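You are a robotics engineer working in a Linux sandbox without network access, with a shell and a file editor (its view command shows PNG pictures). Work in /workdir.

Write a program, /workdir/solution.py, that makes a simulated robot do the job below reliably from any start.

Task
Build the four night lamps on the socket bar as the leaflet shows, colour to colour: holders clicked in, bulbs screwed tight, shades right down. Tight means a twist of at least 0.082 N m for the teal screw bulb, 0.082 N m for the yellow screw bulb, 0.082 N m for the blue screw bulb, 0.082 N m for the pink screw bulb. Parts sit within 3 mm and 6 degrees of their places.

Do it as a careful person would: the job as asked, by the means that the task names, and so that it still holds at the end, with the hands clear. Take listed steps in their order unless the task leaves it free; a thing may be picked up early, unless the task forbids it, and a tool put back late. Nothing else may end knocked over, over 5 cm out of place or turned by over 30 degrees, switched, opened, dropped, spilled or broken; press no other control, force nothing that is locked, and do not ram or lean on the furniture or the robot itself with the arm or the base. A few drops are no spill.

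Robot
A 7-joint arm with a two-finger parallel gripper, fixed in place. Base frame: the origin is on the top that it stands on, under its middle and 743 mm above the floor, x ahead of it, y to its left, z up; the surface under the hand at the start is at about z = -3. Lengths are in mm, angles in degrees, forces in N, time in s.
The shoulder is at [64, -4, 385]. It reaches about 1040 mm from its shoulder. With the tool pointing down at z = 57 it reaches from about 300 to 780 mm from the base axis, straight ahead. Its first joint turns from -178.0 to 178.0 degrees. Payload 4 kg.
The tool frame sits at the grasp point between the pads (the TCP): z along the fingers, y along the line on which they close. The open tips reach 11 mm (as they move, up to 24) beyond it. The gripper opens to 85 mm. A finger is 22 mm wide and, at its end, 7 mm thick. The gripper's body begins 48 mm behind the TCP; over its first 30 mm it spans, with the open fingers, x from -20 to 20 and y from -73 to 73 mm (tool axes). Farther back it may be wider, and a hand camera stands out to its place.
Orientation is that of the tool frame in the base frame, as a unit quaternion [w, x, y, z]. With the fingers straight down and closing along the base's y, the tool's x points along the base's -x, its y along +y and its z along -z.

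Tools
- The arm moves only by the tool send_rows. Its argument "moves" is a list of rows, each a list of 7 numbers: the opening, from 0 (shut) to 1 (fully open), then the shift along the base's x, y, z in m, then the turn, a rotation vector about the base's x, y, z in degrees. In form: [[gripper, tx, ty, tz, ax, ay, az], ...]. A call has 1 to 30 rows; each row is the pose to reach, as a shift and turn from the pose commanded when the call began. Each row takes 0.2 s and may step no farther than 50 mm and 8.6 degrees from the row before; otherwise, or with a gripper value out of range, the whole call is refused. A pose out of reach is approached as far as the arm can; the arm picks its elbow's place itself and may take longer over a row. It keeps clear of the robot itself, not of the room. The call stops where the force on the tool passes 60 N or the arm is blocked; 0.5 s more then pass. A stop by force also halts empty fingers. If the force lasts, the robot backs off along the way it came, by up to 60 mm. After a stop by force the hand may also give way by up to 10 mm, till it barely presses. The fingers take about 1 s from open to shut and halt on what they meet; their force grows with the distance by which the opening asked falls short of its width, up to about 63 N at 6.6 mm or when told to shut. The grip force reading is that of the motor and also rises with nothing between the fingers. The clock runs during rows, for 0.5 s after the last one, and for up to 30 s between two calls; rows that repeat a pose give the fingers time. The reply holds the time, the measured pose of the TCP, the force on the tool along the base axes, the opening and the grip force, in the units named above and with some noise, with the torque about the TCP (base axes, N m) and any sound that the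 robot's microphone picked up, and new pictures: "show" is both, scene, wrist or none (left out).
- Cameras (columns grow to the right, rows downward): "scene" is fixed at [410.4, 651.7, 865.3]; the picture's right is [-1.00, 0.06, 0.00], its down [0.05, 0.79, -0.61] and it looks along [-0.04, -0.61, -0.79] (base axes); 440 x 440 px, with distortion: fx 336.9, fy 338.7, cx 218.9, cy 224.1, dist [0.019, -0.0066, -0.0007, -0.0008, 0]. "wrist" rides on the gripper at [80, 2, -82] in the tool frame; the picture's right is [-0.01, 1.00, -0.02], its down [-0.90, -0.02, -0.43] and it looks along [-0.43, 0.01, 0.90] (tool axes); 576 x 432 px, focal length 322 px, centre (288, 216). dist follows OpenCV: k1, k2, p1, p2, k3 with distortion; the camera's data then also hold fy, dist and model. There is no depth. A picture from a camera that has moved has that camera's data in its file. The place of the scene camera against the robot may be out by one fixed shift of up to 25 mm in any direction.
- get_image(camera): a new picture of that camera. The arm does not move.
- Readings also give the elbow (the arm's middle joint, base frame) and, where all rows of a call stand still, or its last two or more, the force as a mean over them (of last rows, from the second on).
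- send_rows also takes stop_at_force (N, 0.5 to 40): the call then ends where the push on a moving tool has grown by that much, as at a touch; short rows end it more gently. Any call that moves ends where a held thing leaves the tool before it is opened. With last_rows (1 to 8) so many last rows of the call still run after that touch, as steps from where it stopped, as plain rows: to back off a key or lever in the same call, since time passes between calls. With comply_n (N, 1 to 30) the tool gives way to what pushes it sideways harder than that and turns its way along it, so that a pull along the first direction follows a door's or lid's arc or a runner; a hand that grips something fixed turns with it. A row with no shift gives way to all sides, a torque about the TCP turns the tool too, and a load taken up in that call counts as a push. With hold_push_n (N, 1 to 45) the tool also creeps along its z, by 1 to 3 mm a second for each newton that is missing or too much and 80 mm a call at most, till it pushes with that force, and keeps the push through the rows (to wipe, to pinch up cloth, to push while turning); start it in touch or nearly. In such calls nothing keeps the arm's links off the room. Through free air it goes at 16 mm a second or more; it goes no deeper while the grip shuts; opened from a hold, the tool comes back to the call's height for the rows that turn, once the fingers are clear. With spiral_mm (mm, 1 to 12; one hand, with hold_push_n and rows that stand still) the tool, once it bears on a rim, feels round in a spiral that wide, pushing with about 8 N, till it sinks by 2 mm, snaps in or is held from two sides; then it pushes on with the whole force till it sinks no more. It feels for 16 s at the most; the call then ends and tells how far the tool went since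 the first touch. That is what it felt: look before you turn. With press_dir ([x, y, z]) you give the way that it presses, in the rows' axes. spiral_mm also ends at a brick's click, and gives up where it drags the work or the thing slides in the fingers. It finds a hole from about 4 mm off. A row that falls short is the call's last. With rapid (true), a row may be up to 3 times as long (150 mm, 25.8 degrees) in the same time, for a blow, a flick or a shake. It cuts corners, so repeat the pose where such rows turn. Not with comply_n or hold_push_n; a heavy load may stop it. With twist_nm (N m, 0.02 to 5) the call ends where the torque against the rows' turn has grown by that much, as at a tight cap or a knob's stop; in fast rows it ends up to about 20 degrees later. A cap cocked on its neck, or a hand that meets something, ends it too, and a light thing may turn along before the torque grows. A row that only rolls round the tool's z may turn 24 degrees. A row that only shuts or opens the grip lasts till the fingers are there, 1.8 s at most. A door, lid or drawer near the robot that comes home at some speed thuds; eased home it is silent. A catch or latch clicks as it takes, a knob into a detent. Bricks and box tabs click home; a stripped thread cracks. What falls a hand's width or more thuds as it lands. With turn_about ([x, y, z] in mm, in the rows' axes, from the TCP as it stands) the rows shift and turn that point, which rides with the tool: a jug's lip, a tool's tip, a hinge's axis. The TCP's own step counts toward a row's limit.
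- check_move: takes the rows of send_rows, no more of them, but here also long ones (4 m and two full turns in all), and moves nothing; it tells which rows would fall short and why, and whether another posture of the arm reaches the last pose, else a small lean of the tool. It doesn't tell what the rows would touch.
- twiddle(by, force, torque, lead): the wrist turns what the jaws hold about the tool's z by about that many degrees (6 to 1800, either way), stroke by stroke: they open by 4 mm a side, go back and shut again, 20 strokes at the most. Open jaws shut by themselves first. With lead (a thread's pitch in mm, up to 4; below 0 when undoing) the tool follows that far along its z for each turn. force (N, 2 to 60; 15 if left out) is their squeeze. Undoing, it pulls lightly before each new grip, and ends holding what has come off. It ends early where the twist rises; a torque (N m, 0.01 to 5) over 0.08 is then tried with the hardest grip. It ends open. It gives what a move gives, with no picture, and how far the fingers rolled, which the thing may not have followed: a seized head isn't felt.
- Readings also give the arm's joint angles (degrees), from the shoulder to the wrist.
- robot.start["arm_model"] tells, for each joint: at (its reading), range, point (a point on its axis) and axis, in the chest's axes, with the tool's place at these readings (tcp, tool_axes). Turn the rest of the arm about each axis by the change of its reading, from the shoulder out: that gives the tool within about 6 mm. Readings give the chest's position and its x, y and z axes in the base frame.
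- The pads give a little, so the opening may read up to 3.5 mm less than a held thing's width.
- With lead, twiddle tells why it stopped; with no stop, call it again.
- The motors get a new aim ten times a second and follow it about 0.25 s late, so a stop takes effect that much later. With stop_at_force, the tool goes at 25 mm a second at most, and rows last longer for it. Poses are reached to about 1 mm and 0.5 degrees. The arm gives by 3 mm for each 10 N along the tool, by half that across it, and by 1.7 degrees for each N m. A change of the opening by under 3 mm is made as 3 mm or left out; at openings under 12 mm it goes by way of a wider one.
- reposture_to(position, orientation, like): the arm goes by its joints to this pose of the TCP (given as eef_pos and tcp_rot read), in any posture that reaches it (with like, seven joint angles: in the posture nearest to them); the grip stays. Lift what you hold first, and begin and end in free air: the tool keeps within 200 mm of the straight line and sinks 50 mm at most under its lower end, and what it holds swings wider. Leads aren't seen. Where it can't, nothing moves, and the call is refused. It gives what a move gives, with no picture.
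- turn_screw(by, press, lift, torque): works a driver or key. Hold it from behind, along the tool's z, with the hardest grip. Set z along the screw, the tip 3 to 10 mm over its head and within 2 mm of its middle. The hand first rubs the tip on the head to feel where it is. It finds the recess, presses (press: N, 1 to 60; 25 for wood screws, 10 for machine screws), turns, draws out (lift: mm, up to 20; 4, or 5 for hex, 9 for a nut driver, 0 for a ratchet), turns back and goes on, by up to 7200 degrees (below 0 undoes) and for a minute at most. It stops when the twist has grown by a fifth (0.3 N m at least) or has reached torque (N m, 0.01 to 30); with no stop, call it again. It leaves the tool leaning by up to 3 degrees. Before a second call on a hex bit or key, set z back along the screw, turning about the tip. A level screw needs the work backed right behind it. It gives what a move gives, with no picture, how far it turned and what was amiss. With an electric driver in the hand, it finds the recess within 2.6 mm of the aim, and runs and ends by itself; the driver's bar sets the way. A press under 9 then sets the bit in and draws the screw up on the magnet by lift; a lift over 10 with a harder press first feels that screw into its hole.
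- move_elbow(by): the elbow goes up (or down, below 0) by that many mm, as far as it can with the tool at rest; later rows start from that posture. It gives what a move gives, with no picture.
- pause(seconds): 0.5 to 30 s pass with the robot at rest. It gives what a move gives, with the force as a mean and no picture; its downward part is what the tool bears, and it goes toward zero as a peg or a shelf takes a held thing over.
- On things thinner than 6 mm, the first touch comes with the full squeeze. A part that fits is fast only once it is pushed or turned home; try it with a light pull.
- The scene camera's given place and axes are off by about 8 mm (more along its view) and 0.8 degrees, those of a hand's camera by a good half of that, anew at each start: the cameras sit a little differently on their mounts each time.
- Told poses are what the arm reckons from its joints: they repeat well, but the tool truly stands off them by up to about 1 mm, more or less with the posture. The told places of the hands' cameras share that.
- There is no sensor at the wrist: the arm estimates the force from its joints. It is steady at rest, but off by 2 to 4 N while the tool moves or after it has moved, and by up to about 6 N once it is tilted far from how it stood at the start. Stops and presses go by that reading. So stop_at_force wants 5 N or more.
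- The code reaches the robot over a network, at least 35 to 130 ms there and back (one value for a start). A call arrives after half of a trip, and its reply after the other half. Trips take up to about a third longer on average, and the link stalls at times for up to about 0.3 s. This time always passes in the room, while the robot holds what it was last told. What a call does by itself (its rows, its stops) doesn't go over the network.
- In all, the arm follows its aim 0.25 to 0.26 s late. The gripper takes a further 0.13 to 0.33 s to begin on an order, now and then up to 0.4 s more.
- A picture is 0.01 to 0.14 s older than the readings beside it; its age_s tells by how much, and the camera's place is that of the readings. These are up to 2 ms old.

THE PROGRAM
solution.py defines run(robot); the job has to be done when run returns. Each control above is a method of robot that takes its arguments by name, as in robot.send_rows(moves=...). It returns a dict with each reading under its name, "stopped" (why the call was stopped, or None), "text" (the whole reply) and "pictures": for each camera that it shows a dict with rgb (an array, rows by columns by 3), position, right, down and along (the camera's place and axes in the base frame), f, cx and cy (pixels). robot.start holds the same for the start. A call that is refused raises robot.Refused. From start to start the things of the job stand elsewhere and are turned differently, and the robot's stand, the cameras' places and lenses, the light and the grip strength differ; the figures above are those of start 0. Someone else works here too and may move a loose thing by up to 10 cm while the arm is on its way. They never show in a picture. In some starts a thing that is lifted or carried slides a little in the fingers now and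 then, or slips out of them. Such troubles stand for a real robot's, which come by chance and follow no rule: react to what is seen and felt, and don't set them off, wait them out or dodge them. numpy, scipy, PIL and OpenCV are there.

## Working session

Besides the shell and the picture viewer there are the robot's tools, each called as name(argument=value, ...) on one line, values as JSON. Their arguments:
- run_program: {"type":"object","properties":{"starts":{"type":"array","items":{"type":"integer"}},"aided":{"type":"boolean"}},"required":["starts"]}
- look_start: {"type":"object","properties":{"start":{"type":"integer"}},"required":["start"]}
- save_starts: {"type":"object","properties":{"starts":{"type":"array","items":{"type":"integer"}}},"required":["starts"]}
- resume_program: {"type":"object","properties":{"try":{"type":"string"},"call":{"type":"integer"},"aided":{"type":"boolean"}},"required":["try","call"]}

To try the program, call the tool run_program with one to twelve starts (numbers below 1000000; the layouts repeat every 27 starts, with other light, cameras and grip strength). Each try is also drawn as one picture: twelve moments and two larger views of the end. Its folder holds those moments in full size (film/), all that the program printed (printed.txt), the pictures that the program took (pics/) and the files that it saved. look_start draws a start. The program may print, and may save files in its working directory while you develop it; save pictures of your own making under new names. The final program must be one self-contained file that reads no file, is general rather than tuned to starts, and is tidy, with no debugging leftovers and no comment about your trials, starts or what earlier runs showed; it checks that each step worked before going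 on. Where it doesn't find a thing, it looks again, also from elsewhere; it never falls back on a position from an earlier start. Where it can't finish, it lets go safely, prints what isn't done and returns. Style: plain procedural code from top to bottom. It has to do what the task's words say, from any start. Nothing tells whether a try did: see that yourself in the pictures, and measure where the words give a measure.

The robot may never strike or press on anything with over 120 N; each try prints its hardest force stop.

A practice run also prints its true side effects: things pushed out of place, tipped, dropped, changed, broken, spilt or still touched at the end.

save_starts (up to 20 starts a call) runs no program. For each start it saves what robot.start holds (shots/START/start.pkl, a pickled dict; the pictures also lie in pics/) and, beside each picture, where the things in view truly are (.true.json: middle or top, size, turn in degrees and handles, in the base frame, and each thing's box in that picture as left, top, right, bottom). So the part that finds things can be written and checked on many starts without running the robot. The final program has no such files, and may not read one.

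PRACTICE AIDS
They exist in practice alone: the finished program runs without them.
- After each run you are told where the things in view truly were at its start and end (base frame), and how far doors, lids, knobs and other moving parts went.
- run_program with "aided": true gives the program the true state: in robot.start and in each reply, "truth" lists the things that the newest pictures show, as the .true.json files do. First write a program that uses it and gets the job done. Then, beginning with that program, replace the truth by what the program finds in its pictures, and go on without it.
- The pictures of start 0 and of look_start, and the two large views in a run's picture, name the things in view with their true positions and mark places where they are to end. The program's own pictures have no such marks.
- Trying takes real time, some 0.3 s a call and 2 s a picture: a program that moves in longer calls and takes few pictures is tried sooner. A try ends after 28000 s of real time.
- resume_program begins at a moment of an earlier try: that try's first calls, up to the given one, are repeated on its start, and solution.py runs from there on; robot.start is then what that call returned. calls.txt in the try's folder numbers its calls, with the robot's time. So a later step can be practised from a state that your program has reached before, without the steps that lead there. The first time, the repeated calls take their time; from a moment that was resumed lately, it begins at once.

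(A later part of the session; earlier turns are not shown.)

```bash
cd /workdir && wc -l src/* && cat src/60_job.py
```

```text
  124 src/10_base.py
   82 src/15_things.py
  191 src/20_sight.py
  240 src/25_finding.py
  256 src/30_space.py
  147 src/40_motion.py
  207 src/45_looking.py
  174 src/50_grips.py
  319 src/60_job.py
 1740 total
# ---------------------------------------------------------------- handling the parts

def take(w, thing, pick, width, opening):
    """Grips a part, after a last look that it is still there, and lifts it."""
    frame = w["at"][thing]
    w["failed picks"].append(pick)
    travel(w, shifted(pick, way_in(frame, pick)), opening, [pick])
    shot = picture(w)
    seen, agreement = fit(w, [(shot, labels_for(w, shot, thing))], thing, frame, (1, 1, 0.2, 0, 0, 0), (4, 0, 0))
    LOG(w, "last look", agreement, (seen - frame)[:3, 3]); ERR(w, thing)  #DEV
    if agreement < 0.27 or distance(seen, frame) > 3:
        raise Setback("it has moved")
    reply = slide(w, pick, 5, stop_at_force=12)
    if reply["stopped"] and distance(w["tool"], pick) > 2:
        raise Setback("the fingers met something")
    set_opening(w, width - SQUEEZE[thing[0]])
    send(w, [w["aim"]])
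    if not width - 4 < w["gap"] < width + 3.5:
        raise Setback("the fingers did not close on it squarely")
    hold(w, thing, shifted(inverse(pick) @ frame, (inverse(w["tool"]) @ pick)[:3, 3] * (1, 0, 1)))
    if slide(w, shifted(w["aim"], APPROACH * UP), 8)["stopped"]:
        raise Setback("it did not come up")
    agree(w)
    w["failed picks"].pop()


def hold(w, thing, in_hand):
    """Notes that the fingers hold a part, and how."""
    w["held"], w["in_hand"], w["as gripped"], w["down at pick"] = thing, in_hand, in_hand, -w["tool"][2, :3]


def let_go(w, opening, rise=APPROACH):
    """Opens the fingers where they are and draws them up."""
    if w["held"]:
        w["at"][w["held"]], w["held"] = w["tool"] @ w["in_hand"], None
    set_opening(w, min(opening, WIDE))
    agree(w)
    slide(w, shifted(w["aim"], rise * UP))
    agree(w)


def lay_down(w, put):
    """Sets the held part down on the table, by touch."""
    travel(w, shifted(put, 30 * UP), onward=[put])
    unloaded = w["force"]
    if slide(w, put, 3, stop_at_force=9)["stopped"]:
        ease_off(w, unloaded)
    let_go(w, w["gap"] + 10)


def put_aside(w):
    """Lays the held part on bare table, as nearly the way it would rest as the hand allows."""
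    kind = w["held"][0]
    rotations = np.array([turn(UP * azimuth) @ turn((0, lean, 0)) @ FINGERS_DOWN @ w["in_hand"][:3, :3]
                          for azimuth in range(0, 360, 30) for lean in range(-64, 65, 2)])
    tilts = angle_between(rotations[:, :, 2], UP)
    toppling = np.abs(wrap(tilts, 90)) / 3 if kind == "shade" else np.abs(tilts - 97) / 12
    for spot in free_spots(w, w["held"]):
        puts = np.array([resting(w, kind, rotation, spot) for rotation in rotations]) @ inverse(w["in_hand"])
        costs = toppling + hardship(w, puts, 30 * UP, w["gap"], w["gap"] + 10, surroundings(w))
        for put in puts[np.argsort(costs)[:min(5, np.isfinite(costs).sum())]]:
            if way_to(w, shifted(put, 30 * UP), w["gap"], [put]):
                return lay_down(w, put)
    unwind(w)
    raise Setback("no place to lay it down")


def height_left(w):
    """How far the held part still is above its home."""
    return (w["tool"] @ w["in_hand"] - home(w, w["held"]))[2, 3]


def over_home(w, yaw, height):
    """The tool pose that has the held part so far above its home."""
    return home(w, w["held"]) @ pose(height * UP, turn(UP * yaw)) @ inverse(w["in_hand"])


def line_up(w, yaw):
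    """Looks at the socket and at how the part sits in the fingers, then holds it just over the socket."""
    thing, clear = w["held"], CLEAR[w["held"][0]] * w["scale"]
    asides = np.array([far * heading(a) for far in (1, 30, 60) for a in range(0, 360, 45)])
    tools = shifted(np.tile(over_home(w, yaw, clear + 28), (len(asides), 1, 1)), asides)
    parts = (tools @ w["in_hand"])[:, :3, 3]
    sight = unit(parts[0] - (tools[0] @ w["mount"])[:3, 3])
    backdrop = np.linalg.norm(np.cross(socket(w, thing[1])[:3, 3] + 10 * UP - parts, sight), axis=1)
    costs = strain(tools) + np.linalg.norm(asides, axis=1) / 40 + np.maximum(0, 55 - backdrop) / 10
    lookout = tools[np.argmin(costs + 20 * (total_room(w, tools, w["gap"], surroundings(w)) < 8))]
    travel(w, lookout, onward=line(lookout, over_home(w, yaw, 0)))
    shot = picture(w)
    sit_in_hand(w, shot)
    if not follow_bar(w, [shot]):
        find_bar_again(w, socket(w, thing[1])[:3, 3])
        travel(w, over_home(w, yaw, clear + 28), onward=[over_home(w, yaw, 0)])
    path = [w["aim"], over_home(w, yaw, clear + 24), over_home(w, yaw, clear + 6), over_home(w, yaw, 0)]
    others = surroundings(w, [(kind, thing[1]) for kind in KINDS])
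    if arm_room(w, path[1:], w["gap"], others).min() < 1 or follow(w, w["joints"], path, 6) is None:
        raise Setback("it has slid too far in the fingers")
    if send(w, paced(path[:-1], 10))["stopped"]:
        raise Setback("it did not get over the socket")
    agree(w)


def sit_in_hand(w, shot):
    """A held part may slide or tip under its weight: checks by a picture how it sits, and notes a clear change."""
    thing, tool = w["held"], shot["tool"]
    downs = unit(np.array([w["down at pick"], -tool[2, :3]]) * (1, 0, 1))
    across = unit(np.cross((0, 1, 0), (w["as gripped"] - w["mount"])[:3, 3]))
    lengths, tilts = np.r_[0, -5:-2, 2:21:0.5], (0, 8, -8, 15, -15, 23, -23)
    slides = lengths[:, None] * downs[:, None]
    plays = np.array([a * across + (0, b, 0) for a in (-0.8, 0, 0.8) for b in (-0.8, -0.4, 0, 0.4, 0.8)])
    holds = [w["as gripped"] @ pose(rotation=turn(tilt * w["as gripped"][1, :3])) for tilt in tilts]
    shifts = (slides[:, :, None] + plays) @ tool[:3, :3].T
    scores = np.array([edge_strength(w, shot, thing, tool @ hold, shifts).max(axis=-1) for hold in holds])
    scores *= (1 - np.abs(tilts) / 250)[:, None, None] * np.where(lengths < 0, 1 + lengths / 60, 1 - lengths / 300)
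    scores[0, 0, 0] *= 1.11
    tilt, down, length = np.unravel_index(np.argmax(scores), scores.shape)
    w["in_hand"] = shifted(holds[tilt], slides[down, length])
    LOG(w, "in hand", scores[0, 0, 0], scores.max(), slides[down, length], tilts[tilt]); ERR(w, thing, tool @ w["in_hand"])  #DEV


def set_in(w, yaw):
    """Lowers the held part into its place, feeling for the way in, and lets go; a holder is pressed home first."""
    kind = w["held"][0]
    for twist, spiral in ((0, 4), (7, 4), (-7, 5), (14, 6), (-14, 6)) if kind == "holder" else ((0, 4), (0, 6), (0, 8)):
        line_up(w, yaw + twist)
        unloaded, w["heard"] = w["force"], ""
        slide(w, over_home(w, yaw + twist, SET_DOWN[kind]), 4 if kind == "shade" else 2.5, stop_at_force=10)
        LOG(w, "lowered", height_left(w), w["force"] - unloaded)  #DEV
        if is_holding(w) and height_left(w) > INSIDE[kind] * w["scale"]:
            send(w, [w["aim"]] * 5, hold_push_n=12, spiral_mm=spiral, press_dir=[0, 0, -1])
            LOG(w, "spiralled", height_left(w), w["force"] - unloaded)  #DEV
        if not is_holding(w):
            raise Setback("it slipped out of the fingers")
        if kind == "holder" and height_left(w) < CLEAR[kind] * w["scale"] - 1.8:
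            press(w, unloaded)
        if height_left(w) < INSIDE[kind] * w["scale"] or w["held"] in w["fast"]:
            if kind == "shade":
                slide(w, over_home(w, yaw, -0.5), 1.5)
            ease_off(w, unloaded)
            let_go(w, w["gap"] + RELEASE[kind])
            return
        slide(w, shifted(w["aim"], (CLEAR[kind] * w["scale"] + 24 - height_left(w)) * UP), 6)
        agree(w)
    raise Setback("it does not go in")


def press(w, unloaded):
    """Pushes the held holder down till it clicks."""
    for push in (25, 45):
        if "snap" not in w["heard"]:
            send(w, [w["aim"]] * 8, hold_push_n=push, press_dir=[0, 0, -1])
    LOG(w, "pressed", height_left(w), w["force"] - unloaded, w["heard"])  #DEV
    if "snap" in w["heard"] or ((w["force"] - unloaded)[2] > 38 and height_left(w) < 2):
        w["fast"].add(w["held"])


def press_again(w, thing):
    """Takes a holder that stands in its socket by the neck and presses it home."""
    frame = w["at"][thing]
    plan = workable(w, frame, plans(w, thing, frame, frame, building_grips(w, "holder"), 1))
    if not plan:
        raise Setback("no room for the fingers")
    _, pick, _, width, opening = plan
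    travel(w, shifted(pick, APPROACH * UP), opening, [pick])
    if slide(w, pick, 5, stop_at_force=12)["stopped"]:
        raise Setback("the fingers met something")
    unloaded, w["heard"] = w["force"], ""
    set_opening(w, width - SQUEEZE["holder"])
    hold(w, thing, inverse(w["tool"]) @ frame)
    press(w, unloaded)
    ease_off(w, unloaded)
    let_go(w, opening)


def twist_on(w, point):
    """The torque that the tool bears about the upright through a point."""
    return w["reply"]["wrist_torque"][2] + np.cross(w["tool"][:3, 3] - point, w["force"])[2] / 1000


def screw_in(w, thing):
    """Turns a bulb stroke by stroke, with no more grip than it takes, till it twice holds against ample twist."""
    width, axis = WIDTH["bulb"] * w["scale"], home(w, thing)[:3, 3]
    for stroke in strokes(w, thing)[:20]:
        legs = way_to(w, shifted(stroke[0], APPROACH * UP), WIDE, stroke + stroke[::-1])
        if legs:
            break
    else:
        raise Setback("no room to turn it")
    w["opening"] = width + 16
    drive(w, legs)
    if slide(w, stroke[0], 5, stop_at_force=12)["stopped"]:
        raise Setback("the fingers met something")
    sweep, squeeze, held_against = 5 * (len(stroke) - 1), 3.2, 0
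    thread_left = 360 * (w["at"][thing][2, 3] - axis[2] - 1) / (PITCH * w["scale"])
    sinking = list(shifted(np.array(stroke), np.outer(np.linspace(0.5, 0.5 + PITCH * sweep / 360, len(stroke)), -UP)))
    for turned in range(sweep, 1000 + 6 * sweep, sweep):
        set_opening(w, width - squeeze)
        if send(w, [w["aim"]] + paced(sinking, 10) + sinking[-1:] * 2)["stopped"] or not is_holding(w, 0.7):
            raise Setback("the fingers lost it while turning")
        twist = twist_on(w, axis)
        set_opening(w, width + 9)
        send(w, [w["aim"]])
        twist -= twist_on(w, axis)
        LOG(w, "stroke", turned, "twist %.3f" % twist, squeeze)  #DEV
        if turned > thread_left and twist > (2.6 if squeeze < 8 else 1.3) * TIGHT:
            held_against += 1
        else:
            held_against, squeeze = 0, min(squeeze + 2 * (turned > thread_left + 45), 9)
        if held_against == 2:
            w["fast"].add(thing)
            break
        send(w, paced(stroke[::-1], 10))
    let_go(w, width + 12)
    w["at"][thing] = home(w, thing)


def bring(w, thing):
    """Sets a loose part in its place; if it lies too awkwardly for that, lays it down handier."""
    direct, detour = workable(w, w["at"][thing], plans_to_build(w, thing, w["at"][thing])), None
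    if not direct or (direct[0] > 6 and thing not in w["laid"]):
        detour = plan_to_move(w, thing, direct[0] - 2.5 if direct else np.inf)
    if not direct and not detour:
        raise Setback("there is no way to grip it")
    _, pick, put, width, opening = detour or direct
    take(w, thing, pick, width, opening)
    if detour:
        lay_down(w, put)
        w["laid"].add(thing)
    else:
        set_in(w, bearing((inverse(home(w, thing)) @ put @ w["in_hand"])[:3, 0]))


def is_holding(w, margin=1.5):
    return w["gap"] > w["opening"] + margin


def recover(w):
    """After a setback: puts down what the fingers still hold, and gets them clear."""
    if w["held"] and is_holding(w):
        slide(w, raised(w["aim"], min(w["aim"][2, 3] + 30, w["table"] + 200)), 6)
        agree(w)
        sit_in_hand(w, picture(w))
        put_aside(w)
    elif w["held"]:
        fallen, w["held"] = w["held"], None
        w["at"][fallen] = pose((*w["tool"][:2, 3], w["table"] + 20), LYING[0])
    if w["gap"] < WIDE - 5 and w["tool"][2, 3] < w["table"] + 200:
        let_go(w, w["gap"] + 10 * is_holding(w, 0.7))
    unwind(w)
    w["upset"] = False


# ---------------------------------------------------------------- the job

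def is_built(w, thing):
    """Whether a part was last seen in its place and, unless it is a shade, was felt to be fast."""
    if thing not in w["at"]:
        return False
    offset = inverse(home(w, thing)) @ w["at"][thing]
    if thing[0] == "shade":
        sits = abs(wrap(bearing(offset[:3, 0]), 90)) < 4 and angle_between(offset[:3, 2], UP) < 4
    else:
        sits = thing in w["fast"]
    return sits and np.linalg.norm(offset[:3, 3]) < (2.0 if thing[0] == "shade" else 2.6)


def name(thing):
    return "%s %s" % (COLOURS[thing[1]], thing[0])


def build(w, thing, rounds):
    """Looks at a part and does what it still needs, till it is seen to be built in."""
    for left in range(rounds, -1, -1):
        try:
            LOG(w, "=====", name(thing), left)  #DEV
            if w["upset"]:
                recover(w)
            if not inspect(w, thing) or is_built(w, thing) or not left:
                return
            w["fast"].discard(thing)
            straighten(w)
            if thing[0] == "shade" or not at_socket(w, thing):
                bring(w, thing)
            elif thing[0] == "holder":
                press_again(w, thing)
            else:
                screw_in(w, thing)
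        except (Setback, w["robot"].Refused) as setback:
            print("%s: %s" % (name(thing), setback))
            LOG(w, "SETBACK", setback)  #DEV
            w["upset"] = True
        except Exception:  #DEV
            import traceback; LOG(w, "CRASH", traceback.format_exc()); w["upset"] = True; return  #DEV


def new_world(robot):
    w = {"robot": robot, "heard": "", "held": None, "opening": WIDE, "at": {}, "fast": set(), "scale": 1.0,
         "table": 0.0, "white": np.full(3, 200.0), "fixtures": stand(), "upset": False, "failed picks": [], "laid": set()}
    note(w, robot.start)
    w["aim"], w["chest"] = w["tool"], pose(robot.start["chest position"], np.transpose(robot.start["chest axes"]))
    w["mount"] = w["told mount"] = inverse(w["tool"]) @ camera_pose(robot.start["pictures"]["wrist"])
    return w


def run(robot):
    w = new_world(robot)
    get_bearings(w)
    for step, kind in enumerate(KINDS):
        ready = [(kind, colour) for colour in w["order"] if step == 0 or is_built(w, (KINDS[step - 1], colour))]
        ready.sort(key=lambda thing: w["at"].get(thing, pose())[2, 2] > 0.7)
        for thing in ready * 2:
            if not is_built(w, thing):
                build(w, thing, 5)
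    undone = [name(thing) for thing in itertools.product(KINDS, w["order"]) if not is_built(w, thing)]
    view(w, w["at"][BAR][:3, 3], angle_between(SIGHTS, UP) / 20, 360)
    FINAL(w)  #DEV
    print("Not done: " + ", ".join(undone) if undone else "All four lamps are built.")
```

```bash
cd /workdir && cat src/40_motion.py
```

```text
# ---------------------------------------------------------------- moving

def note(w, reply):
    """Keeps the readings of a reply."""
    q = reply["tcp_rot"]
    w["tool"] = pose(reply["eef_pos"], Rotation.from_quat([q[1], q[2], q[3], q[0]]).as_matrix())
    w["gap"], w["joints"], w["reply"] = reply["finger_gap"], reply["joint angles"], reply
    w["force"] = np.array(reply["force"], float)
    w["heard"] += str(reply.get("heard", ""))
    return reply


def as_rows(w, poses):
    rows, before = [], np.zeros(3)
    for goal in poses:
        vector = turn_between(w["aim"], goal)
        before = min((vector, vector - 360 * unit(vector)), key=lambda choice: np.linalg.norm(choice - before))
        rows.append([float(np.clip(w["opening"] / WIDE, 0, 1)), *((goal - w["aim"])[:3, 3] / 1000).tolist(), *before.tolist()])
    return rows


def send(w, poses, **options):
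    """Runs through poses, one to a row, and keeps track of the commanded pose."""
    for first in range(0, len(poses), 30):
        batch = poses[first:first + 30]
        reply = note(w, w["robot"].send_rows(moves=as_rows(w, batch), **options))
        if reply["stopped"] or "hold_push_n" in options:
            w["aim"] = w["tool"]
            break
        w["aim"] = batch[-1]
    LOG(w, "send", len(poses), options)  #DEV
    return reply


def paced(path, pace):
    """Spreads rows along a path, at most pace mm apart, with a soft start and stop."""
    steps = [max(distance(a, b) / pace, np.linalg.norm(turn_between(a, b)) / 8.0) for a, b in zip(path, path[1:])]
    marks = np.concatenate([[0], np.cumsum(steps)])
    if marks[-1] < 1e-3:
        return []
    speeds = np.ones(int(np.ceil(marks[-1] + 1.1)))
    speeds[0], speeds[-1] = 0.5, 0.4
    where = np.interp(np.cumsum(speeds) / speeds.sum() * marks[-1], marks, np.arange(len(path)))
    index = np.minimum(where.astype(int), len(path) - 2)
    return [blend(path[i], path[i + 1], at - i) for i, at in zip(index, where)]


def agree(w):
    """In free air the tool stands where it is commanded: evens out any drift between the two."""
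    drifted = distance(w["aim"], w["tool"]) > 1.8 or np.linalg.norm(turn_between(w["aim"], w["tool"])) > 1
    w["aim"] = blend(w["aim"], w["tool"], 1.0 if drifted else 0.35)


def slide(w, goal, pace=12.0, **options):
    """Moves the tool along a straight line."""
    return send(w, paced([w["aim"], goal], pace) or [goal], **options)


def ease_off(w, unloaded):
    """Gives way to what presses on the tool, so that nothing springs when the fingers open."""
    for _ in range(4):
        push = w["force"] - unloaded
        if np.linalg.norm(push) < 6:
            break
        send(w, [shifted(w["aim"], 0.25 * push)] * 2)
    w["aim"] = w["tool"]


def set_opening(w, opening):
    w["opening"] = opening
    return send(w, [w["aim"]])


def way_to(w, goal, gap, onward=()):
    """The legs of a way from where the arm stands, or None."""
    found = route(w, w["aim"], w["joints"], goal, gap, onward)
    return found and found[0]


def raise_elbow(w):
    note(w, w["robot"].move_elbow(by=300))
    LOG(w, "elbow", w["joints"], distance(w["aim"], w["tool"]))  #DEV


def drive(w, legs):
    """Follows a way through free air, with a halt wherever the elbow has drifted aside."""
    goal = legs[-1][-1]
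    rows = [row for leg in legs for row in paced(leg, 28.0 if w["held"] else 42.0)] + [goal]
    while rows:
        track = follow(w, w["joints"], rows, 8)
        if track is None:
            raise Setback("the arm has twisted itself")
        count = 1 + np.argmax([swivel(joints) > ASKEW for joints in track[:-1]] + [True])
        reply = send(w, rows[:count])
        LOG(w, "foreseen", track[count - 1].round()) if np.abs(track[count - 1] - w["joints"]).max() > 8 else 0  #DEV
        if reply["stopped"] or distance(w["tool"], w["aim"]) > 12 or np.linalg.norm(turn_between(w["tool"], w["aim"])) > 4:
            w["aim"] = w["tool"]
            raise Setback("the arm did not get there (%s)" % (reply["stopped"] or "out of reach").split(";")[0])
        if max(swivel(track[count - 1]), swivel(w["joints"])) > ASKEW:
            raise_elbow(w)
        rows = rows[count:]
    agree(w)


def travel(w, goal, opening=None, onward=()):
    """Takes the tool to a pose, in a posture from which it can go onward."""
    w["opening"] = opening or w["opening"]
    gap = max(w["gap"], w["opening"])
    legs = way_to(w, goal, gap, onward)
    if not legs:
        unwind(w)
        legs = way_to(w, goal, gap, onward)
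    if not legs:
        raise Setback("no free way for the arm")
    drive(w, legs)


def at_rest(w, sweep):
    """An easy pose high over the table, and the joint angles that go with it."""
    sweep = float(np.clip(sweep, -60, 50))
    return from_polar((sweep, 320, w["table"] + 350, 0, -20, 0)), [sweep, 6, 0, 114, 0, 40, 0]


def unwind(w):
    """Lifts the tool clear of everything and gives the arm its easiest posture."""
    high = raised(w["aim"], w["table"] + 350, 320)
    legs = lowest_way(w, w["aim"], high, w["gap"], DETOURS[0])
    if not legs:
        raise Setback("no free way up for the arm")
    if send(w, [row for leg in legs for row in paced(leg, 30)] + [high])["stopped"]:
        raise Setback("the arm was stopped on its way up")
    goal, joints = at_rest(w, to_polar(high)[0])
    w["aim"] = w["tool"]
    note(w, w["robot"].reposture_to(position=goal[:3, 3].tolist(), like=joints,
                                    orientation=np.roll(Rotation.from_matrix(goal[:3, :3]).as_quat(), 1).tolist()))
    LOG(w, "reposture", w["joints"])  #DEV
    w["aim"] = w["tool"]


def straighten(w):
    """Brings the arm into a good posture for what comes next."""
    if swivel(w["joints"]) > 20:
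        raise_elbow(w)
    if abs(w["joints"][2]) > 70 or abs(w["joints"][4]) > 110:
        unwind(w)
```

```bash
cd /workdir && cat src/45_looking.py
```

```text
# ---------------------------------------------------------------- looking

SIGHTS = np.array([UP] + [turn(slant * heading(a)) @ UP for slant in (14, 28, 42) for a in range(0, 360, 30)])


def picture(w):
    reply = w["robot"].get_image(camera="wrist")
    KEEP(w, reply)  #DEV
    return develop(w, as_shot(w, reply["pictures"]["wrist"]))


def viewpoints(w, target, directions, dislikes, span):
    """Tool poses that show a point from one of some directions, the best first."""
    spins = np.array([turn(UP * spin) @ FINGERS_DOWN @ swing((-0.25, 0, 1), UP) for spin in range(0, 360, 20)])
    tools = np.tile(np.eye(4), (4, len(directions), len(spins), 1, 1))
    extras = np.array([0, 35, 80, 150])[:, None, None]
    tools[..., :3, :3] = np.array([swing(UP, direction) for direction in directions])[:, None] @ spins
    tools[..., :3, 3] = target + directions[:, None] * (span + extras[..., None]) - tools[..., :3, :3] @ w["mount"][:3, 3]
    change = np.linalg.norm(tools[..., :3, :3] - w["aim"][:3, :3], axis=(-2, -1))
    costs = extras / 30 + dislikes[:, None] + change / 2 + (angle_between(tools[..., :3, 2], -UP) / 40) ** 2
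    tools = tools.reshape(-1, 4, 4)
    costs = costs.ravel() + strain(tools)
    tools = tools[np.argsort(costs)[:min(600, np.isfinite(costs).sum())]]
    return tools[total_room(w, tools, WIDE, surroundings(w)) > 18]


def view(w, target, dislikes, span):
    """Goes to look at a point and returns the picture. The dislikes weigh the SIGHTS against each other."""
    if not w["held"]:
        w["opening"] = WIDE
    for prepare in (straighten, unwind):
        prepare(w)
        for tool in viewpoints(w, target, SIGHTS, dislikes, span)[:50:7]:
            legs = way_to(w, tool, WIDE)
            if legs:
                drive(w, legs)
                return picture(w)
    raise Setback("no place to look from")


def look_around(w, thing, target, count, slant):
    """Close pictures of a point from different sides, with as little in the way as can be."""
    around = target + np.array([14 * heading(a) for a in range(0, 360, 60)])
    in_the_way = screened(around, target + 170 * SIGHTS[:, None], surroundings(w, [(kind, thing[1]) for kind in KINDS]))
    dislikes = np.abs(angle_between(SIGHTS, UP) - slant) / 8 + 6 * in_the_way.mean(axis=1)
    shots = []
    for _ in range(count):
        shots.append(view(w, target, dislikes, 210 if thing[0] == "shade" else 170))
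        dislikes = dislikes + np.maximum(0, 45 - angle_between(SIGHTS, camera(w, shots[-1])[:3, 3] - target)) / 6
    return shots


def survey(w, variation=0):
    """Pictures of the whole work area from high up."""
    shots = []
    for sweep, spin in [(70, -50), (45, -30), (50, 15), (78, 55)] + [(sweep, 70) for sweep in range(56, -77, -22)]:
        lean = 10 * heading(spin - 40 * variation)
        tool = from_polar((sweep - 6 * variation, 350, 410, lean[1], -8 - lean[0], spin - 40 * variation))
        travel(w, tool, None if w["held"] else WIDE)
        shots.append(picture(w))
    return shots


def take_stock(w, shots):
    """Notes where the table, the leaflet, the rack and the parts are."""
    w["table"] = w["at"][BAR][2, 3] - BAR_HEIGHT * w["scale"]
    for shot in shots:
        develop(w, shot)
    map_table(w, shots)
    w["at"][RACK], w["leaflet"] = find_rack(w, shots), find_leaflet(w, shots)
    w["fixtures"] = [block(pose(w["table"] * UP), (-2000, -2000, -500), (2000, 2000, 0)), w["leaflet"], *walls(w), *stand()]
    for thing in itertools.product(("shade", "holder", "bulb"), w["order"]):
        for frame, _ in candidates(w, shots, thing)[:1]:
            w["at"][thing] = frame


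def get_bearings(w, variation):
    """Finds everything, and measures the camera's place on the hand by the rings on the bar."""
    shots = survey(w, variation)
    w["at"], w["mount"] = {}, w["told mount"]
    pixels = np.vstack([shot["raw"][::3, ::3].reshape(-1, 3) for shot in shots])
    pixels = pixels[pixels.max(axis=1) < 250]
    w["white"] = np.median(pixels[pixels.min(axis=1) >= np.percentile(pixels.min(axis=1), 92)], axis=0)
    views = [(shot, develop(w, shot)["labels"]) for shot in shots]
    bar, w["scale"], w["order"] = find_bar(w, shots)
    w["at"][BAR] = bar = fit(w, views, BAR, bar, CALIBRATING, (14, 8, 4, 0, 0))[0]
    take_stock(w, shots)
    far = -np.sign(bar[:3, 0] @ (SHOULDER - bar[:3, 3]))
    for along, lean_x, lean_y in ((100, 0.5, 0), (0, -0.45, 0.1), (50, 0, 0.4), (90, 0, -0.4), (-60, 0, 0)):
        direction = bar[:3, :3] @ (far * lean_x, lean_y, 1)
        shot = view(w, place(bar, (far * along, 0, 0)), angle_between(SIGHTS, direction) / 6, 170)
        views.append((shot, shot["labels"]))
    w["at"][BAR], agreement = fit(w, views, BAR, bar, CALIBRATING, (12, 10, 8, 6, 4, 0, 0))
    LOG(w, "calibrated", agreement, w["scale"], (inverse(w["told mount"]) @ w["mount"])[:3, 3]); ERR(w, BAR)  #DEV
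    if agreement < 0.55:
        raise Setback("the pictures of the bar do not agree")
    take_stock(w, shots)


def follow_bar(w, shots, guess=None):
    """The bar lies loose: measures it anew and moves what stands on it along. Tells whether it was seen."""
    before = w["at"][BAR]
    guess = before if guess is None else guess
    guess = shifted(guess, (w["table"] + BAR_HEIGHT * w["scale"] - guess[2, 3]) * UP)
    bar, agreement = fit(w, [(shot, labels_for(w, shot, BAR)) for shot in shots], BAR, guess, (5, 5, 0.3, 0, 0, 2))
    LOG(w, "bar", agreement, (bar - before)[:3, 3], turn_between(before, bar)[2]); ERR(w, BAR, bar)  #DEV
    if agreement < 0.4:
        return False
    for thing in [thing for thing in w["at"] if thing[0] in KINDS and at_socket(w, thing)]:
        w["at"][thing] = bar @ inverse(before) @ w["at"][thing]
    w["at"][BAR] = bar
    return True


def find_bar_again(w, point):
    """Looks for the bar from above a point and, if it is not there, over the whole table."""
    if not follow_bar(w, [view(w, point, angle_between(SIGHTS, UP) / 10, 260)]):
        shots = survey(w)
        bar, _, order = find_bar(w, shots)
        if not follow_bar(w, shots, bar @ pose(rotation=turn(UP * 180 * (order != w["order"])))):
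            raise Setback("the socket bar is not where it was")


def home(w, thing):
    return shifted(socket(w, thing[1]), HOME[thing[0]] * w["scale"] * UP)


def at_socket(w, thing):
    offset = inverse(home(w, thing)) @ w["at"][thing]
    return np.hypot(*offset[:2, 3]) < 7 and abs(offset[2, 3]) < 11 and angle_between(offset[:3, 2], UP) < 15


def search(w, thing):
    """Yields points where a part may be: where it was, then what shows from higher up, farther and farther off."""
    last = w["at"].get(thing, w["at"][BAR])[:3, 3]
    if thing in w["at"]:
        yield last
    corners = np.pad(w["table edge"], ((0, 0), (0, 1)))
    sides = [np.outer(np.arange(100, np.linalg.norm(side), 210), unit(side)) for side in corners[[1, 3]] - corners[0]]
    targets = [corners[0] + a + b for a in sides[0] for b in sides[1]] + [last * (1, 1, 0)]
    for target in sorted(targets, key=lambda target: np.linalg.norm(target - last)):
        try:
            shot = view(w, target, angle_between(SIGHTS, UP) / 20, 330)
        except Setback:
            continue
        for frame, _ in candidates(w, [shot], thing)[:2]:
            yield frame[:3, 3]


def settled(w, shots, thing, frame):
    """Adds what an outline does not tell: a part's height in the rack, a holder's pins and a shade's top end."""
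    kind, rack, upright = thing[0], w["at"][RACK], angle_between(frame[:3, 2], UP) < 10
    if kind != "shade" and upright:
        lift = in_rack(w, thing, frame) * (w["table"] + IN_RACK[kind] * w["scale"] - frame[2, 3])
        beneath = w["at"][BAR] if distance(frame, home(w, thing)) < 25 else rack
        return pose(frame[:3, 3] + lift * UP, swing(UP, frame[:3, 2]) @ beneath[:3, :3])
    if kind == "bulb":
        return frame
    if not upright:
        towards_foot = unit(UP - 0.7 * frame[:3, 2] * (1, 1, 0))
        shots = shots + [view(w, frame[:3, 3], angle_between(SIGHTS, towards_foot) / 8, 170)]
    return with_pins(w, shots, frame) if kind == "holder" else right_way_up(w, shots, thing, frame)


def inspect(w, thing):
    """Looks closely at a part, wherever it is, and notes its pose and that of its neighbours."""
    if thing in w["at"] and at_socket(w, thing):
        shots = look_around(w, thing, w["at"][thing][:3, 3], 2, 42)
        if not follow_bar(w, shots):
            find_bar_again(w, w["at"][BAR][:3, 3])
            shots = look_around(w, thing, w["at"][thing][:3, 3], 2, 42)
        leeway = (3, 3, 5, 2, 2, 5) if thing[0] == "shade" else (1, 1, 5, 0.3, 0.3, 0)
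        frame, agreement = fit(w, [(shot, labels_for(w, shot, thing)) for shot in shots], thing, w["at"][thing], leeway)
        LOG(w, "seated", thing, agreement, (inverse(home(w, thing)) @ frame)[:3, 3]); ERR(w, thing, frame)  #DEV
        if agreement > 0.4:
            w["at"][thing] = frame
            return
    for point in search(w, thing):
        for _ in range(3):
            shots = look_around(w, thing, point, 3, 28)
            found = candidates(w, shots, thing)
            if found and found[0][1] > CONVINCING[thing[0]] and np.linalg.norm(found[0][0][:3, 3] - point) < 45:
                note_neighbours(w, shots, point)
                w["at"][thing] = settled(w, shots, thing, found[0][0])
                ERR(w, thing)  #DEV
                return
            found = candidates(w, shots[-1:], thing)
            if not found or np.linalg.norm(found[0][0][:3, 3] - point) < 10:
                break
            point = found[0][0][:3, 3]
    w["at"].pop(thing, None)
    raise Setback("it is nowhere to be seen")


def note_neighbours(w, shots, point):
    """Updates the rack and the loose parts that show near a point."""
    if np.linalg.norm(w["at"][RACK][:3, 3] - point) < 200:
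        rack, agreement = fit(w, [(shot, labels_for(w, shot, RACK)) for shot in shots], RACK, w["at"][RACK], FLAT)
        if agreement > 0.45:
            w["at"][RACK] = rack
    for thing in itertools.product(KINDS, w["order"]):
        if thing not in w["at"] or not at_socket(w, thing):
            for frame, agreement in candidates(w, shots, thing)[:1]:
                if agreement > 0.7 and np.linalg.norm(frame[:3, 3] - point) < 130:
                    w["at"][thing] = frame
```

```bash
cd /workdir && cat src/30_space.py
```

```text
# ---------------------------------------------------------------- room for the arm

def fingertip(gap):
    """How far the fingertips reach beyond the TCP at an opening."""
    return np.sqrt(57.15 ** 2 - (gap / 2 - 5.2) ** 2) - 32.5


def pad_points(gap):
    """The fingers' ends as balls without a radius, in the tool frame."""
    rim = [(x, 0) for x in (-11, -5.5, 0, 5.5, 11)] + [(x, z) for x in (-11, 11) for z in (6, 12, 19, 27, 37)]
    points = [(x, y, z) for x, z in rim for y in (0, 7.5)]
    points += [(x, y, z) for x in (-7, 7) for y, z in ((10, 6), (12.5, 12), (14.5, 19), (15, 27), (15, 35))]
    return np.array([(x, side * (gap / 2 + y), fingertip(gap) - z, 0.0) for x, y, z in points for side in (-1, 1)])


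def hand_balls(w, gap):
    """The hand behind the pads as balls (x, y, z, radius) in the tool frame."""
    half, tip = gap / 2, fingertip(gap)
    inner = np.linspace((half + 7.6, tip - 44.5), (13.2, -77.5), 4)[:3]
    outer = np.linspace((half + 25.6, tip - 51), (55 + 7 * gap / WIDE, -63 - 24 * gap / WIDE), 3)
    balls = [(0, 0, -100, 38), (0, 0, -125, 42), (-43, 0, -115, 24), (-43, 0, -140, 24)]
    balls += [(0, 0, z, 48) for z in (-165, -200, -235, -270, -310)]
    balls += [(58, y, -158, 22) for y in (-30, 0, 30)]
    balls.append((*place(w["mount"], (0, 0, -22)), 27))
    for side in (-1, 1):
        balls += [(x, side * y, z, 8) for y, z in inner for x in (-12, 12)]
        balls += [(x, side * y, z, 8) for y, z in outer for x in (-7, 7)]
        balls.append((0, side * 22, -87, 26))
    return np.array(balls, float)


def block(frame, low, high, is_round=False):
    """An obstacle: a box in a frame, or the cylinder along z that fills it."""
    low, high = np.asarray(low, float), np.asarray(high, float)
    return frame @ pose((low + high) / 2), (high - low) / 2, is_round


def blocks(w, thing, frame):
    return [block(frame, np.multiply(low, w["scale"]), np.multiply(high, w["scale"]), thing[0] in ("holder", "bulb"))
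            for low, high in BOXES[thing[0]]]


def stand():
    """The robot's own foot, its column, and the pole beside it."""
    return [block(pose(), (-100, -135, -20), (135, 220, 115)), block(pose(), (5, -55, 0), (115, 55, 440), True),
            block(pose(), (-95, 140, 0), (-5, 230, 1200), True)]


def surroundings(w, without=()):
    """All obstacles, save the things named and the one in the fingers."""
    return w["fixtures"] + [obstacle for thing, frame in w["at"].items() if thing != w["held"] and thing not in without
                            for obstacle in blocks(w, thing, frame)]


def screened(points, eyes, obstacles):
    """Whether the lines of sight between points and eyes pass through an obstacle's box."""
    hit = np.zeros(np.broadcast_shapes(points.shape, eyes.shape)[:-1], bool)
    for frame, half, _ in obstacles:
        start, way = (points - frame[:3, 3]) @ frame[:3, :3], (eyes - points) @ frame[:3, :3] + 1e-9
        a, b = (-half - start) / way, (half - start) / way
        hit |= np.maximum(np.minimum(a, b).max(axis=-1), 0) < np.minimum(np.maximum(a, b).min(axis=-1), 1)
    return hit


def room_at(points, obstacles, radii=0.0):
    """The distance of balls round points from the nearest obstacle, negative inside one and AMPLE at the most."""
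    room, far = np.full(points.shape[:-1], AMPLE), AMPLE + np.max(radii)
    if not room.size:
        return room
    corners = cuboid(points.reshape(-1, 3).min(axis=0), points.reshape(-1, 3).max(axis=0))
    for frame, half, is_round in obstacles:
        bounds = (corners - frame[:3, 3]) @ frame[:3, :3]
        if np.any(bounds.min(axis=0) > half + far) or np.any(bounds.max(axis=0) < -half - far):
            continue
        local = np.abs((points - frame[:3, 3]) @ frame[:3, :3])
        z = local[..., 2] - half[2]
        if is_round:
            x, y = np.hypot(local[..., 0], local[..., 1]) - half[0], -1e3
        else:
            x, y = local[..., 0] - half[0], local[..., 1] - half[1]
        outside = np.sqrt(np.maximum(x, 0) ** 2 + np.maximum(y, 0) ** 2 + np.maximum(z, 0) ** 2)
        room = np.minimum(room, outside + np.minimum(np.maximum(np.maximum(x, y), z), 0) - radii)
    return room


def room_for(poses, balls, obstacles):
    """For each pose, the least room that a set of balls riding on it has."""
    poses = np.asarray(poses).reshape(-1, 4, 4)
    centres = balls[:, :3] @ poses[:, :3, :3].transpose(0, 2, 1) + poses[:, None, :3, 3]
    return room_at(centres, obstacles, balls[:, 3]).min(axis=1)


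def posture(tools):
    """For tool poses, with the elbow up: stretch, wrist bend, wrist twist, wrist and forearm direction."""
    tools = np.asarray(tools).reshape(-1, 4, 4)
    wrist = tools[:, :3, 3] - HAND * tools[:, :3, 2]
    span = wrist - SHOULDER
    stretch = np.linalg.norm(span, axis=1)
    outward = unit(span * (1, 1, 0))
    corner = np.clip((stretch ** 2 + FOREARM ** 2 - UPPER_ARM ** 2) / (2 * stretch * FOREARM), -1, 1)
    slope = (np.arcsin(span[:, 2] / stretch) - np.arccos(corner))[:, None]
    forearm = outward * np.cos(slope) + UP * np.sin(slope)
    back = UP * np.cos(slope) - outward * np.sin(slope)
    relative = np.stack([back, np.cross(forearm, back), forearm], axis=1) @ tools[:, :3, :3]
    bend = np.degrees(np.arccos(np.clip(relative[:, 2, 2], -1, 1)))
    twist = np.degrees(np.arctan2(relative[:, 1, 0] - relative[:, 0, 1], relative[:, 0, 0] + relative[:, 1, 1]))
    return stretch, bend, twist, wrist, forearm


def strain(tools):
    """How awkward tool poses are for the arm: 0 when easy, infinite when out of reach."""
    stretch, bend, twist, wrist, _ = posture(tools)
    sweep = bearing((wrist - SHOULDER).T)
    radius = np.linalg.norm((wrist - SHOULDER)[:, :2], axis=1)
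    cost = (np.abs(twist) / 100) ** 4 + np.maximum(0, stretch - 690) / 30 + np.maximum(0, 275 - stretch) / 25
    reached = ((stretch > NEAREST) & (stretch < FARTHEST) & (radius > 190) & (bend < 110)
               & (np.abs(twist) < 150) & (sweep > -140) & (sweep < 95))
    return np.where(reached, cost, np.inf)


def arm_room(w, tools, gap, obstacles):
    """For each tool pose, the room left for the hand's body and the forearm."""
    wrist, forearm = posture(tools)[3:]
    along = wrist[:, None] - forearm[:, None] * np.array([60.0, 120.0, 180.0])[:, None]
    return np.minimum(room_for(tools, hand_balls(w, gap), obstacles), room_at(along, obstacles, 55).min(axis=1))


def total_room(w, tools, gap, obstacles):
    """The room left for all that moves, with what the fingers hold."""
    room = np.minimum(arm_room(w, tools, gap, obstacles), room_for(tools, pad_points(gap), obstacles))
    if w["held"]:
        room = np.minimum(room, room_for(np.asarray(tools) @ w["in_hand"], BALLS[w["held"][0]] * w["scale"], obstacles))
    return room


def to_polar(tool):
    """A tool pose as the wrist's sweep and radius, the TCP's height, the lean and the spin."""
    span = tool[:3, 3] - HAND * tool[:3, 2] - SHOULDER
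    local = turn(-UP * bearing(span)) @ tool[:3, :3]
    lean = unit(np.cross(-UP, local[:, 2])) * angle_between(-UP, local[:, 2])
    spin = bearing(turn(-lean) @ local[:, 0])
    return np.array([bearing(span), np.hypot(span[0], span[1]), tool[2, 3], lean[0], lean[1], spin])


def from_polar(polar):
    sweep, radius, height, lean_x, lean_y, spin = polar
    rotation = turn(UP * sweep) @ turn((lean_x, lean_y, 0)) @ turn(UP * spin) @ FINGERS_DOWN
    position = SHOULDER + radius * heading(sweep) + HAND * rotation[:, 2]
    return pose((position[0], position[1], height), rotation)


def arc(start, goal):
    """A path round the robot's column on which the last joint keeps inside its range."""
    a, b = to_polar(start), to_polar(goal)
    for polar, twist in zip((a, b), posture([start, goal])[2]):
        polar[5] = wrap(polar[5] + twist) - twist
    count = int(np.max(np.abs(b - a) / (3, 20, 20, 4, 4, 8))) + 2
    return [from_polar(polar) for polar in np.linspace(a, b, count)]


def line(start, goal):
    count = int(max(distance(start, goal) / 15, np.linalg.norm(turn_between(start, goal)) / 4)) + 2
    return [blend(start, goal, share) for share in np.linspace(0, 1, count)]


def raised(tool, height, radius=None, lean=None):
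    """The pose lifted to a height, with another lean and radius if given, as far as the arm allows it."""
    polar = to_polar(tool)
    if height <= polar[2] and radius is None:
        return tool
    polar[2] = max(polar[2], height)
    if lean is not None:
        polar[3:5] = 0, lean
    rise = polar[2] - HAND * from_polar(polar)[2, 2] - SHOULDER[2]
    polar[1] = np.clip(radius or polar[1], np.sqrt(max((NEAREST + 1) ** 2 - rise ** 2, 0)),
                       np.sqrt((FARTHEST - 1) ** 2 - rise ** 2))
    return from_polar(polar)


def lowest_way(w, start, goal, gap, detour):
    """The lowest free way between two poses, as legs: up, in, across, out and down."""
    obstacles = surroundings(w)
    margins = np.minimum(total_room(w, [start, goal], gap, obstacles) - 2.5, 8)
    for height in np.arange(min(start[2, 3], goal[2, 3]), 480, 20):
        corners = [raised(start, height), raised(start, height, *detour[0]),
                   raised(goal, height, *detour[1]), raised(goal, height)]
        margin = 16 if height < 400 else 8
        if total_room(w, corners, gap, obstacles).min() > margin:
            up, down, across = line(start, corners[0]), line(corners[-1], goal), list(map(arc, corners, corners[1:]))
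            if any(total_room(w, leg, gap, obstacles).min() < least for leg, least in zip((up, down), margins)):
                break
            if total_room(w, sum(across, []), gap, obstacles).min() > margin:
                return [up, *across, down]
    return None


def arm_at(w, joints):
    """At some joint angles: the tool's pose, a point on each joint's axis, and how each joint moves the tool."""
    model, frame, points, axes = w["robot"].start["arm_model"], w["chest"], [], []
    for point, axis, change in zip(np.array(model["point"]), np.array(model["axis"]), joints - model["at"]):
        points.append(place(frame, point))
        axes.append(frame[:3, :3] @ axis)
        frame = frame @ turned_about(np.eye(4), point, axis * change)
    tool = frame @ pose(model["tcp"], np.transpose(model["tool_axes"]))
    return tool, np.array(points), np.hstack([np.cross(axes, tool[:3, 3] - points) / 1000, axes])


def swivel(joints):
    """How far the elbow leans to the side."""
    return np.degrees(np.arcsin(abs(np.prod(np.sin(np.radians(joints[1:3]))))))


def joint_track(w, joints, path):
    """Yields joint angles and joint places along a path: they move as little as they can, and an elbow askew is raised."""
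    joints = np.array(joints, float)
    for goal in path:
        for _ in range(60 * int(swivel(joints) > ASKEW)):
            idle = 4 * np.linalg.svd(arm_at(w, joints)[2])[0][:, -1]
            joints = min(joints + idle, joints - idle, key=swivel)
            if swivel(joints) < 12:
                break
        for _ in range(6):
            tool, points, slopes = arm_at(w, joints)
            miss = np.append((goal - tool)[:3, 3] / 1000, np.radians(turn_between(tool, goal)))
            step = np.degrees(slopes @ np.linalg.solve(slopes.T @ slopes + 1e-4 * np.eye(6), miss))
            joints = joints + step * min(1, 5 / (np.abs(step[:6]).max() + 1e-9))
            if np.abs(step[:6]).max() < 5:
                break
        yield joints, points


def follow(w, joints, path, slack=0):
    """The joint angles along a path, or None if a joint or a link runs out of room."""
    track, points = map(np.array, zip(*joint_track(w, joints, path)))
    links = np.vstack([np.linspace(points[:, 2], points[:, 3], 4), np.linspace(points[:, 3], points[:, 5], 7)])
    room = room_at(links, w["fixtures"], 48).min(axis=0)
    in_range = np.all(np.abs(track) < np.maximum(JOINT_LIMITS, np.abs(joints) + 2) + slack)
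    return track if in_range and room.min() > min(8, room[0] - 3) - slack else None


def route(w, start, joints, goal, gap, onward=()):
    """A free way to a pose that also lets the arm go onward from it: its legs and the last joint angles, or None."""
    best, least = None, np.inf
    for rank, detour in enumerate(DETOURS):
        if least < 1.5 + rank / 2:
            break
        legs = lowest_way(w, start, goal, gap, detour)
        track = follow(w, joints, [*sum(legs, []), *onward]) if legs else None
        if track is not None:
            climb = legs[0][-1][2, 3] - max(start[2, 3], goal[2, 3])
            cost = rank / 4 + max(climb, 0) / 80 + (track[-1, 4] / 90) ** 2
            if cost < least:
                best, least = (legs, track[-1]), cost
    return best
```

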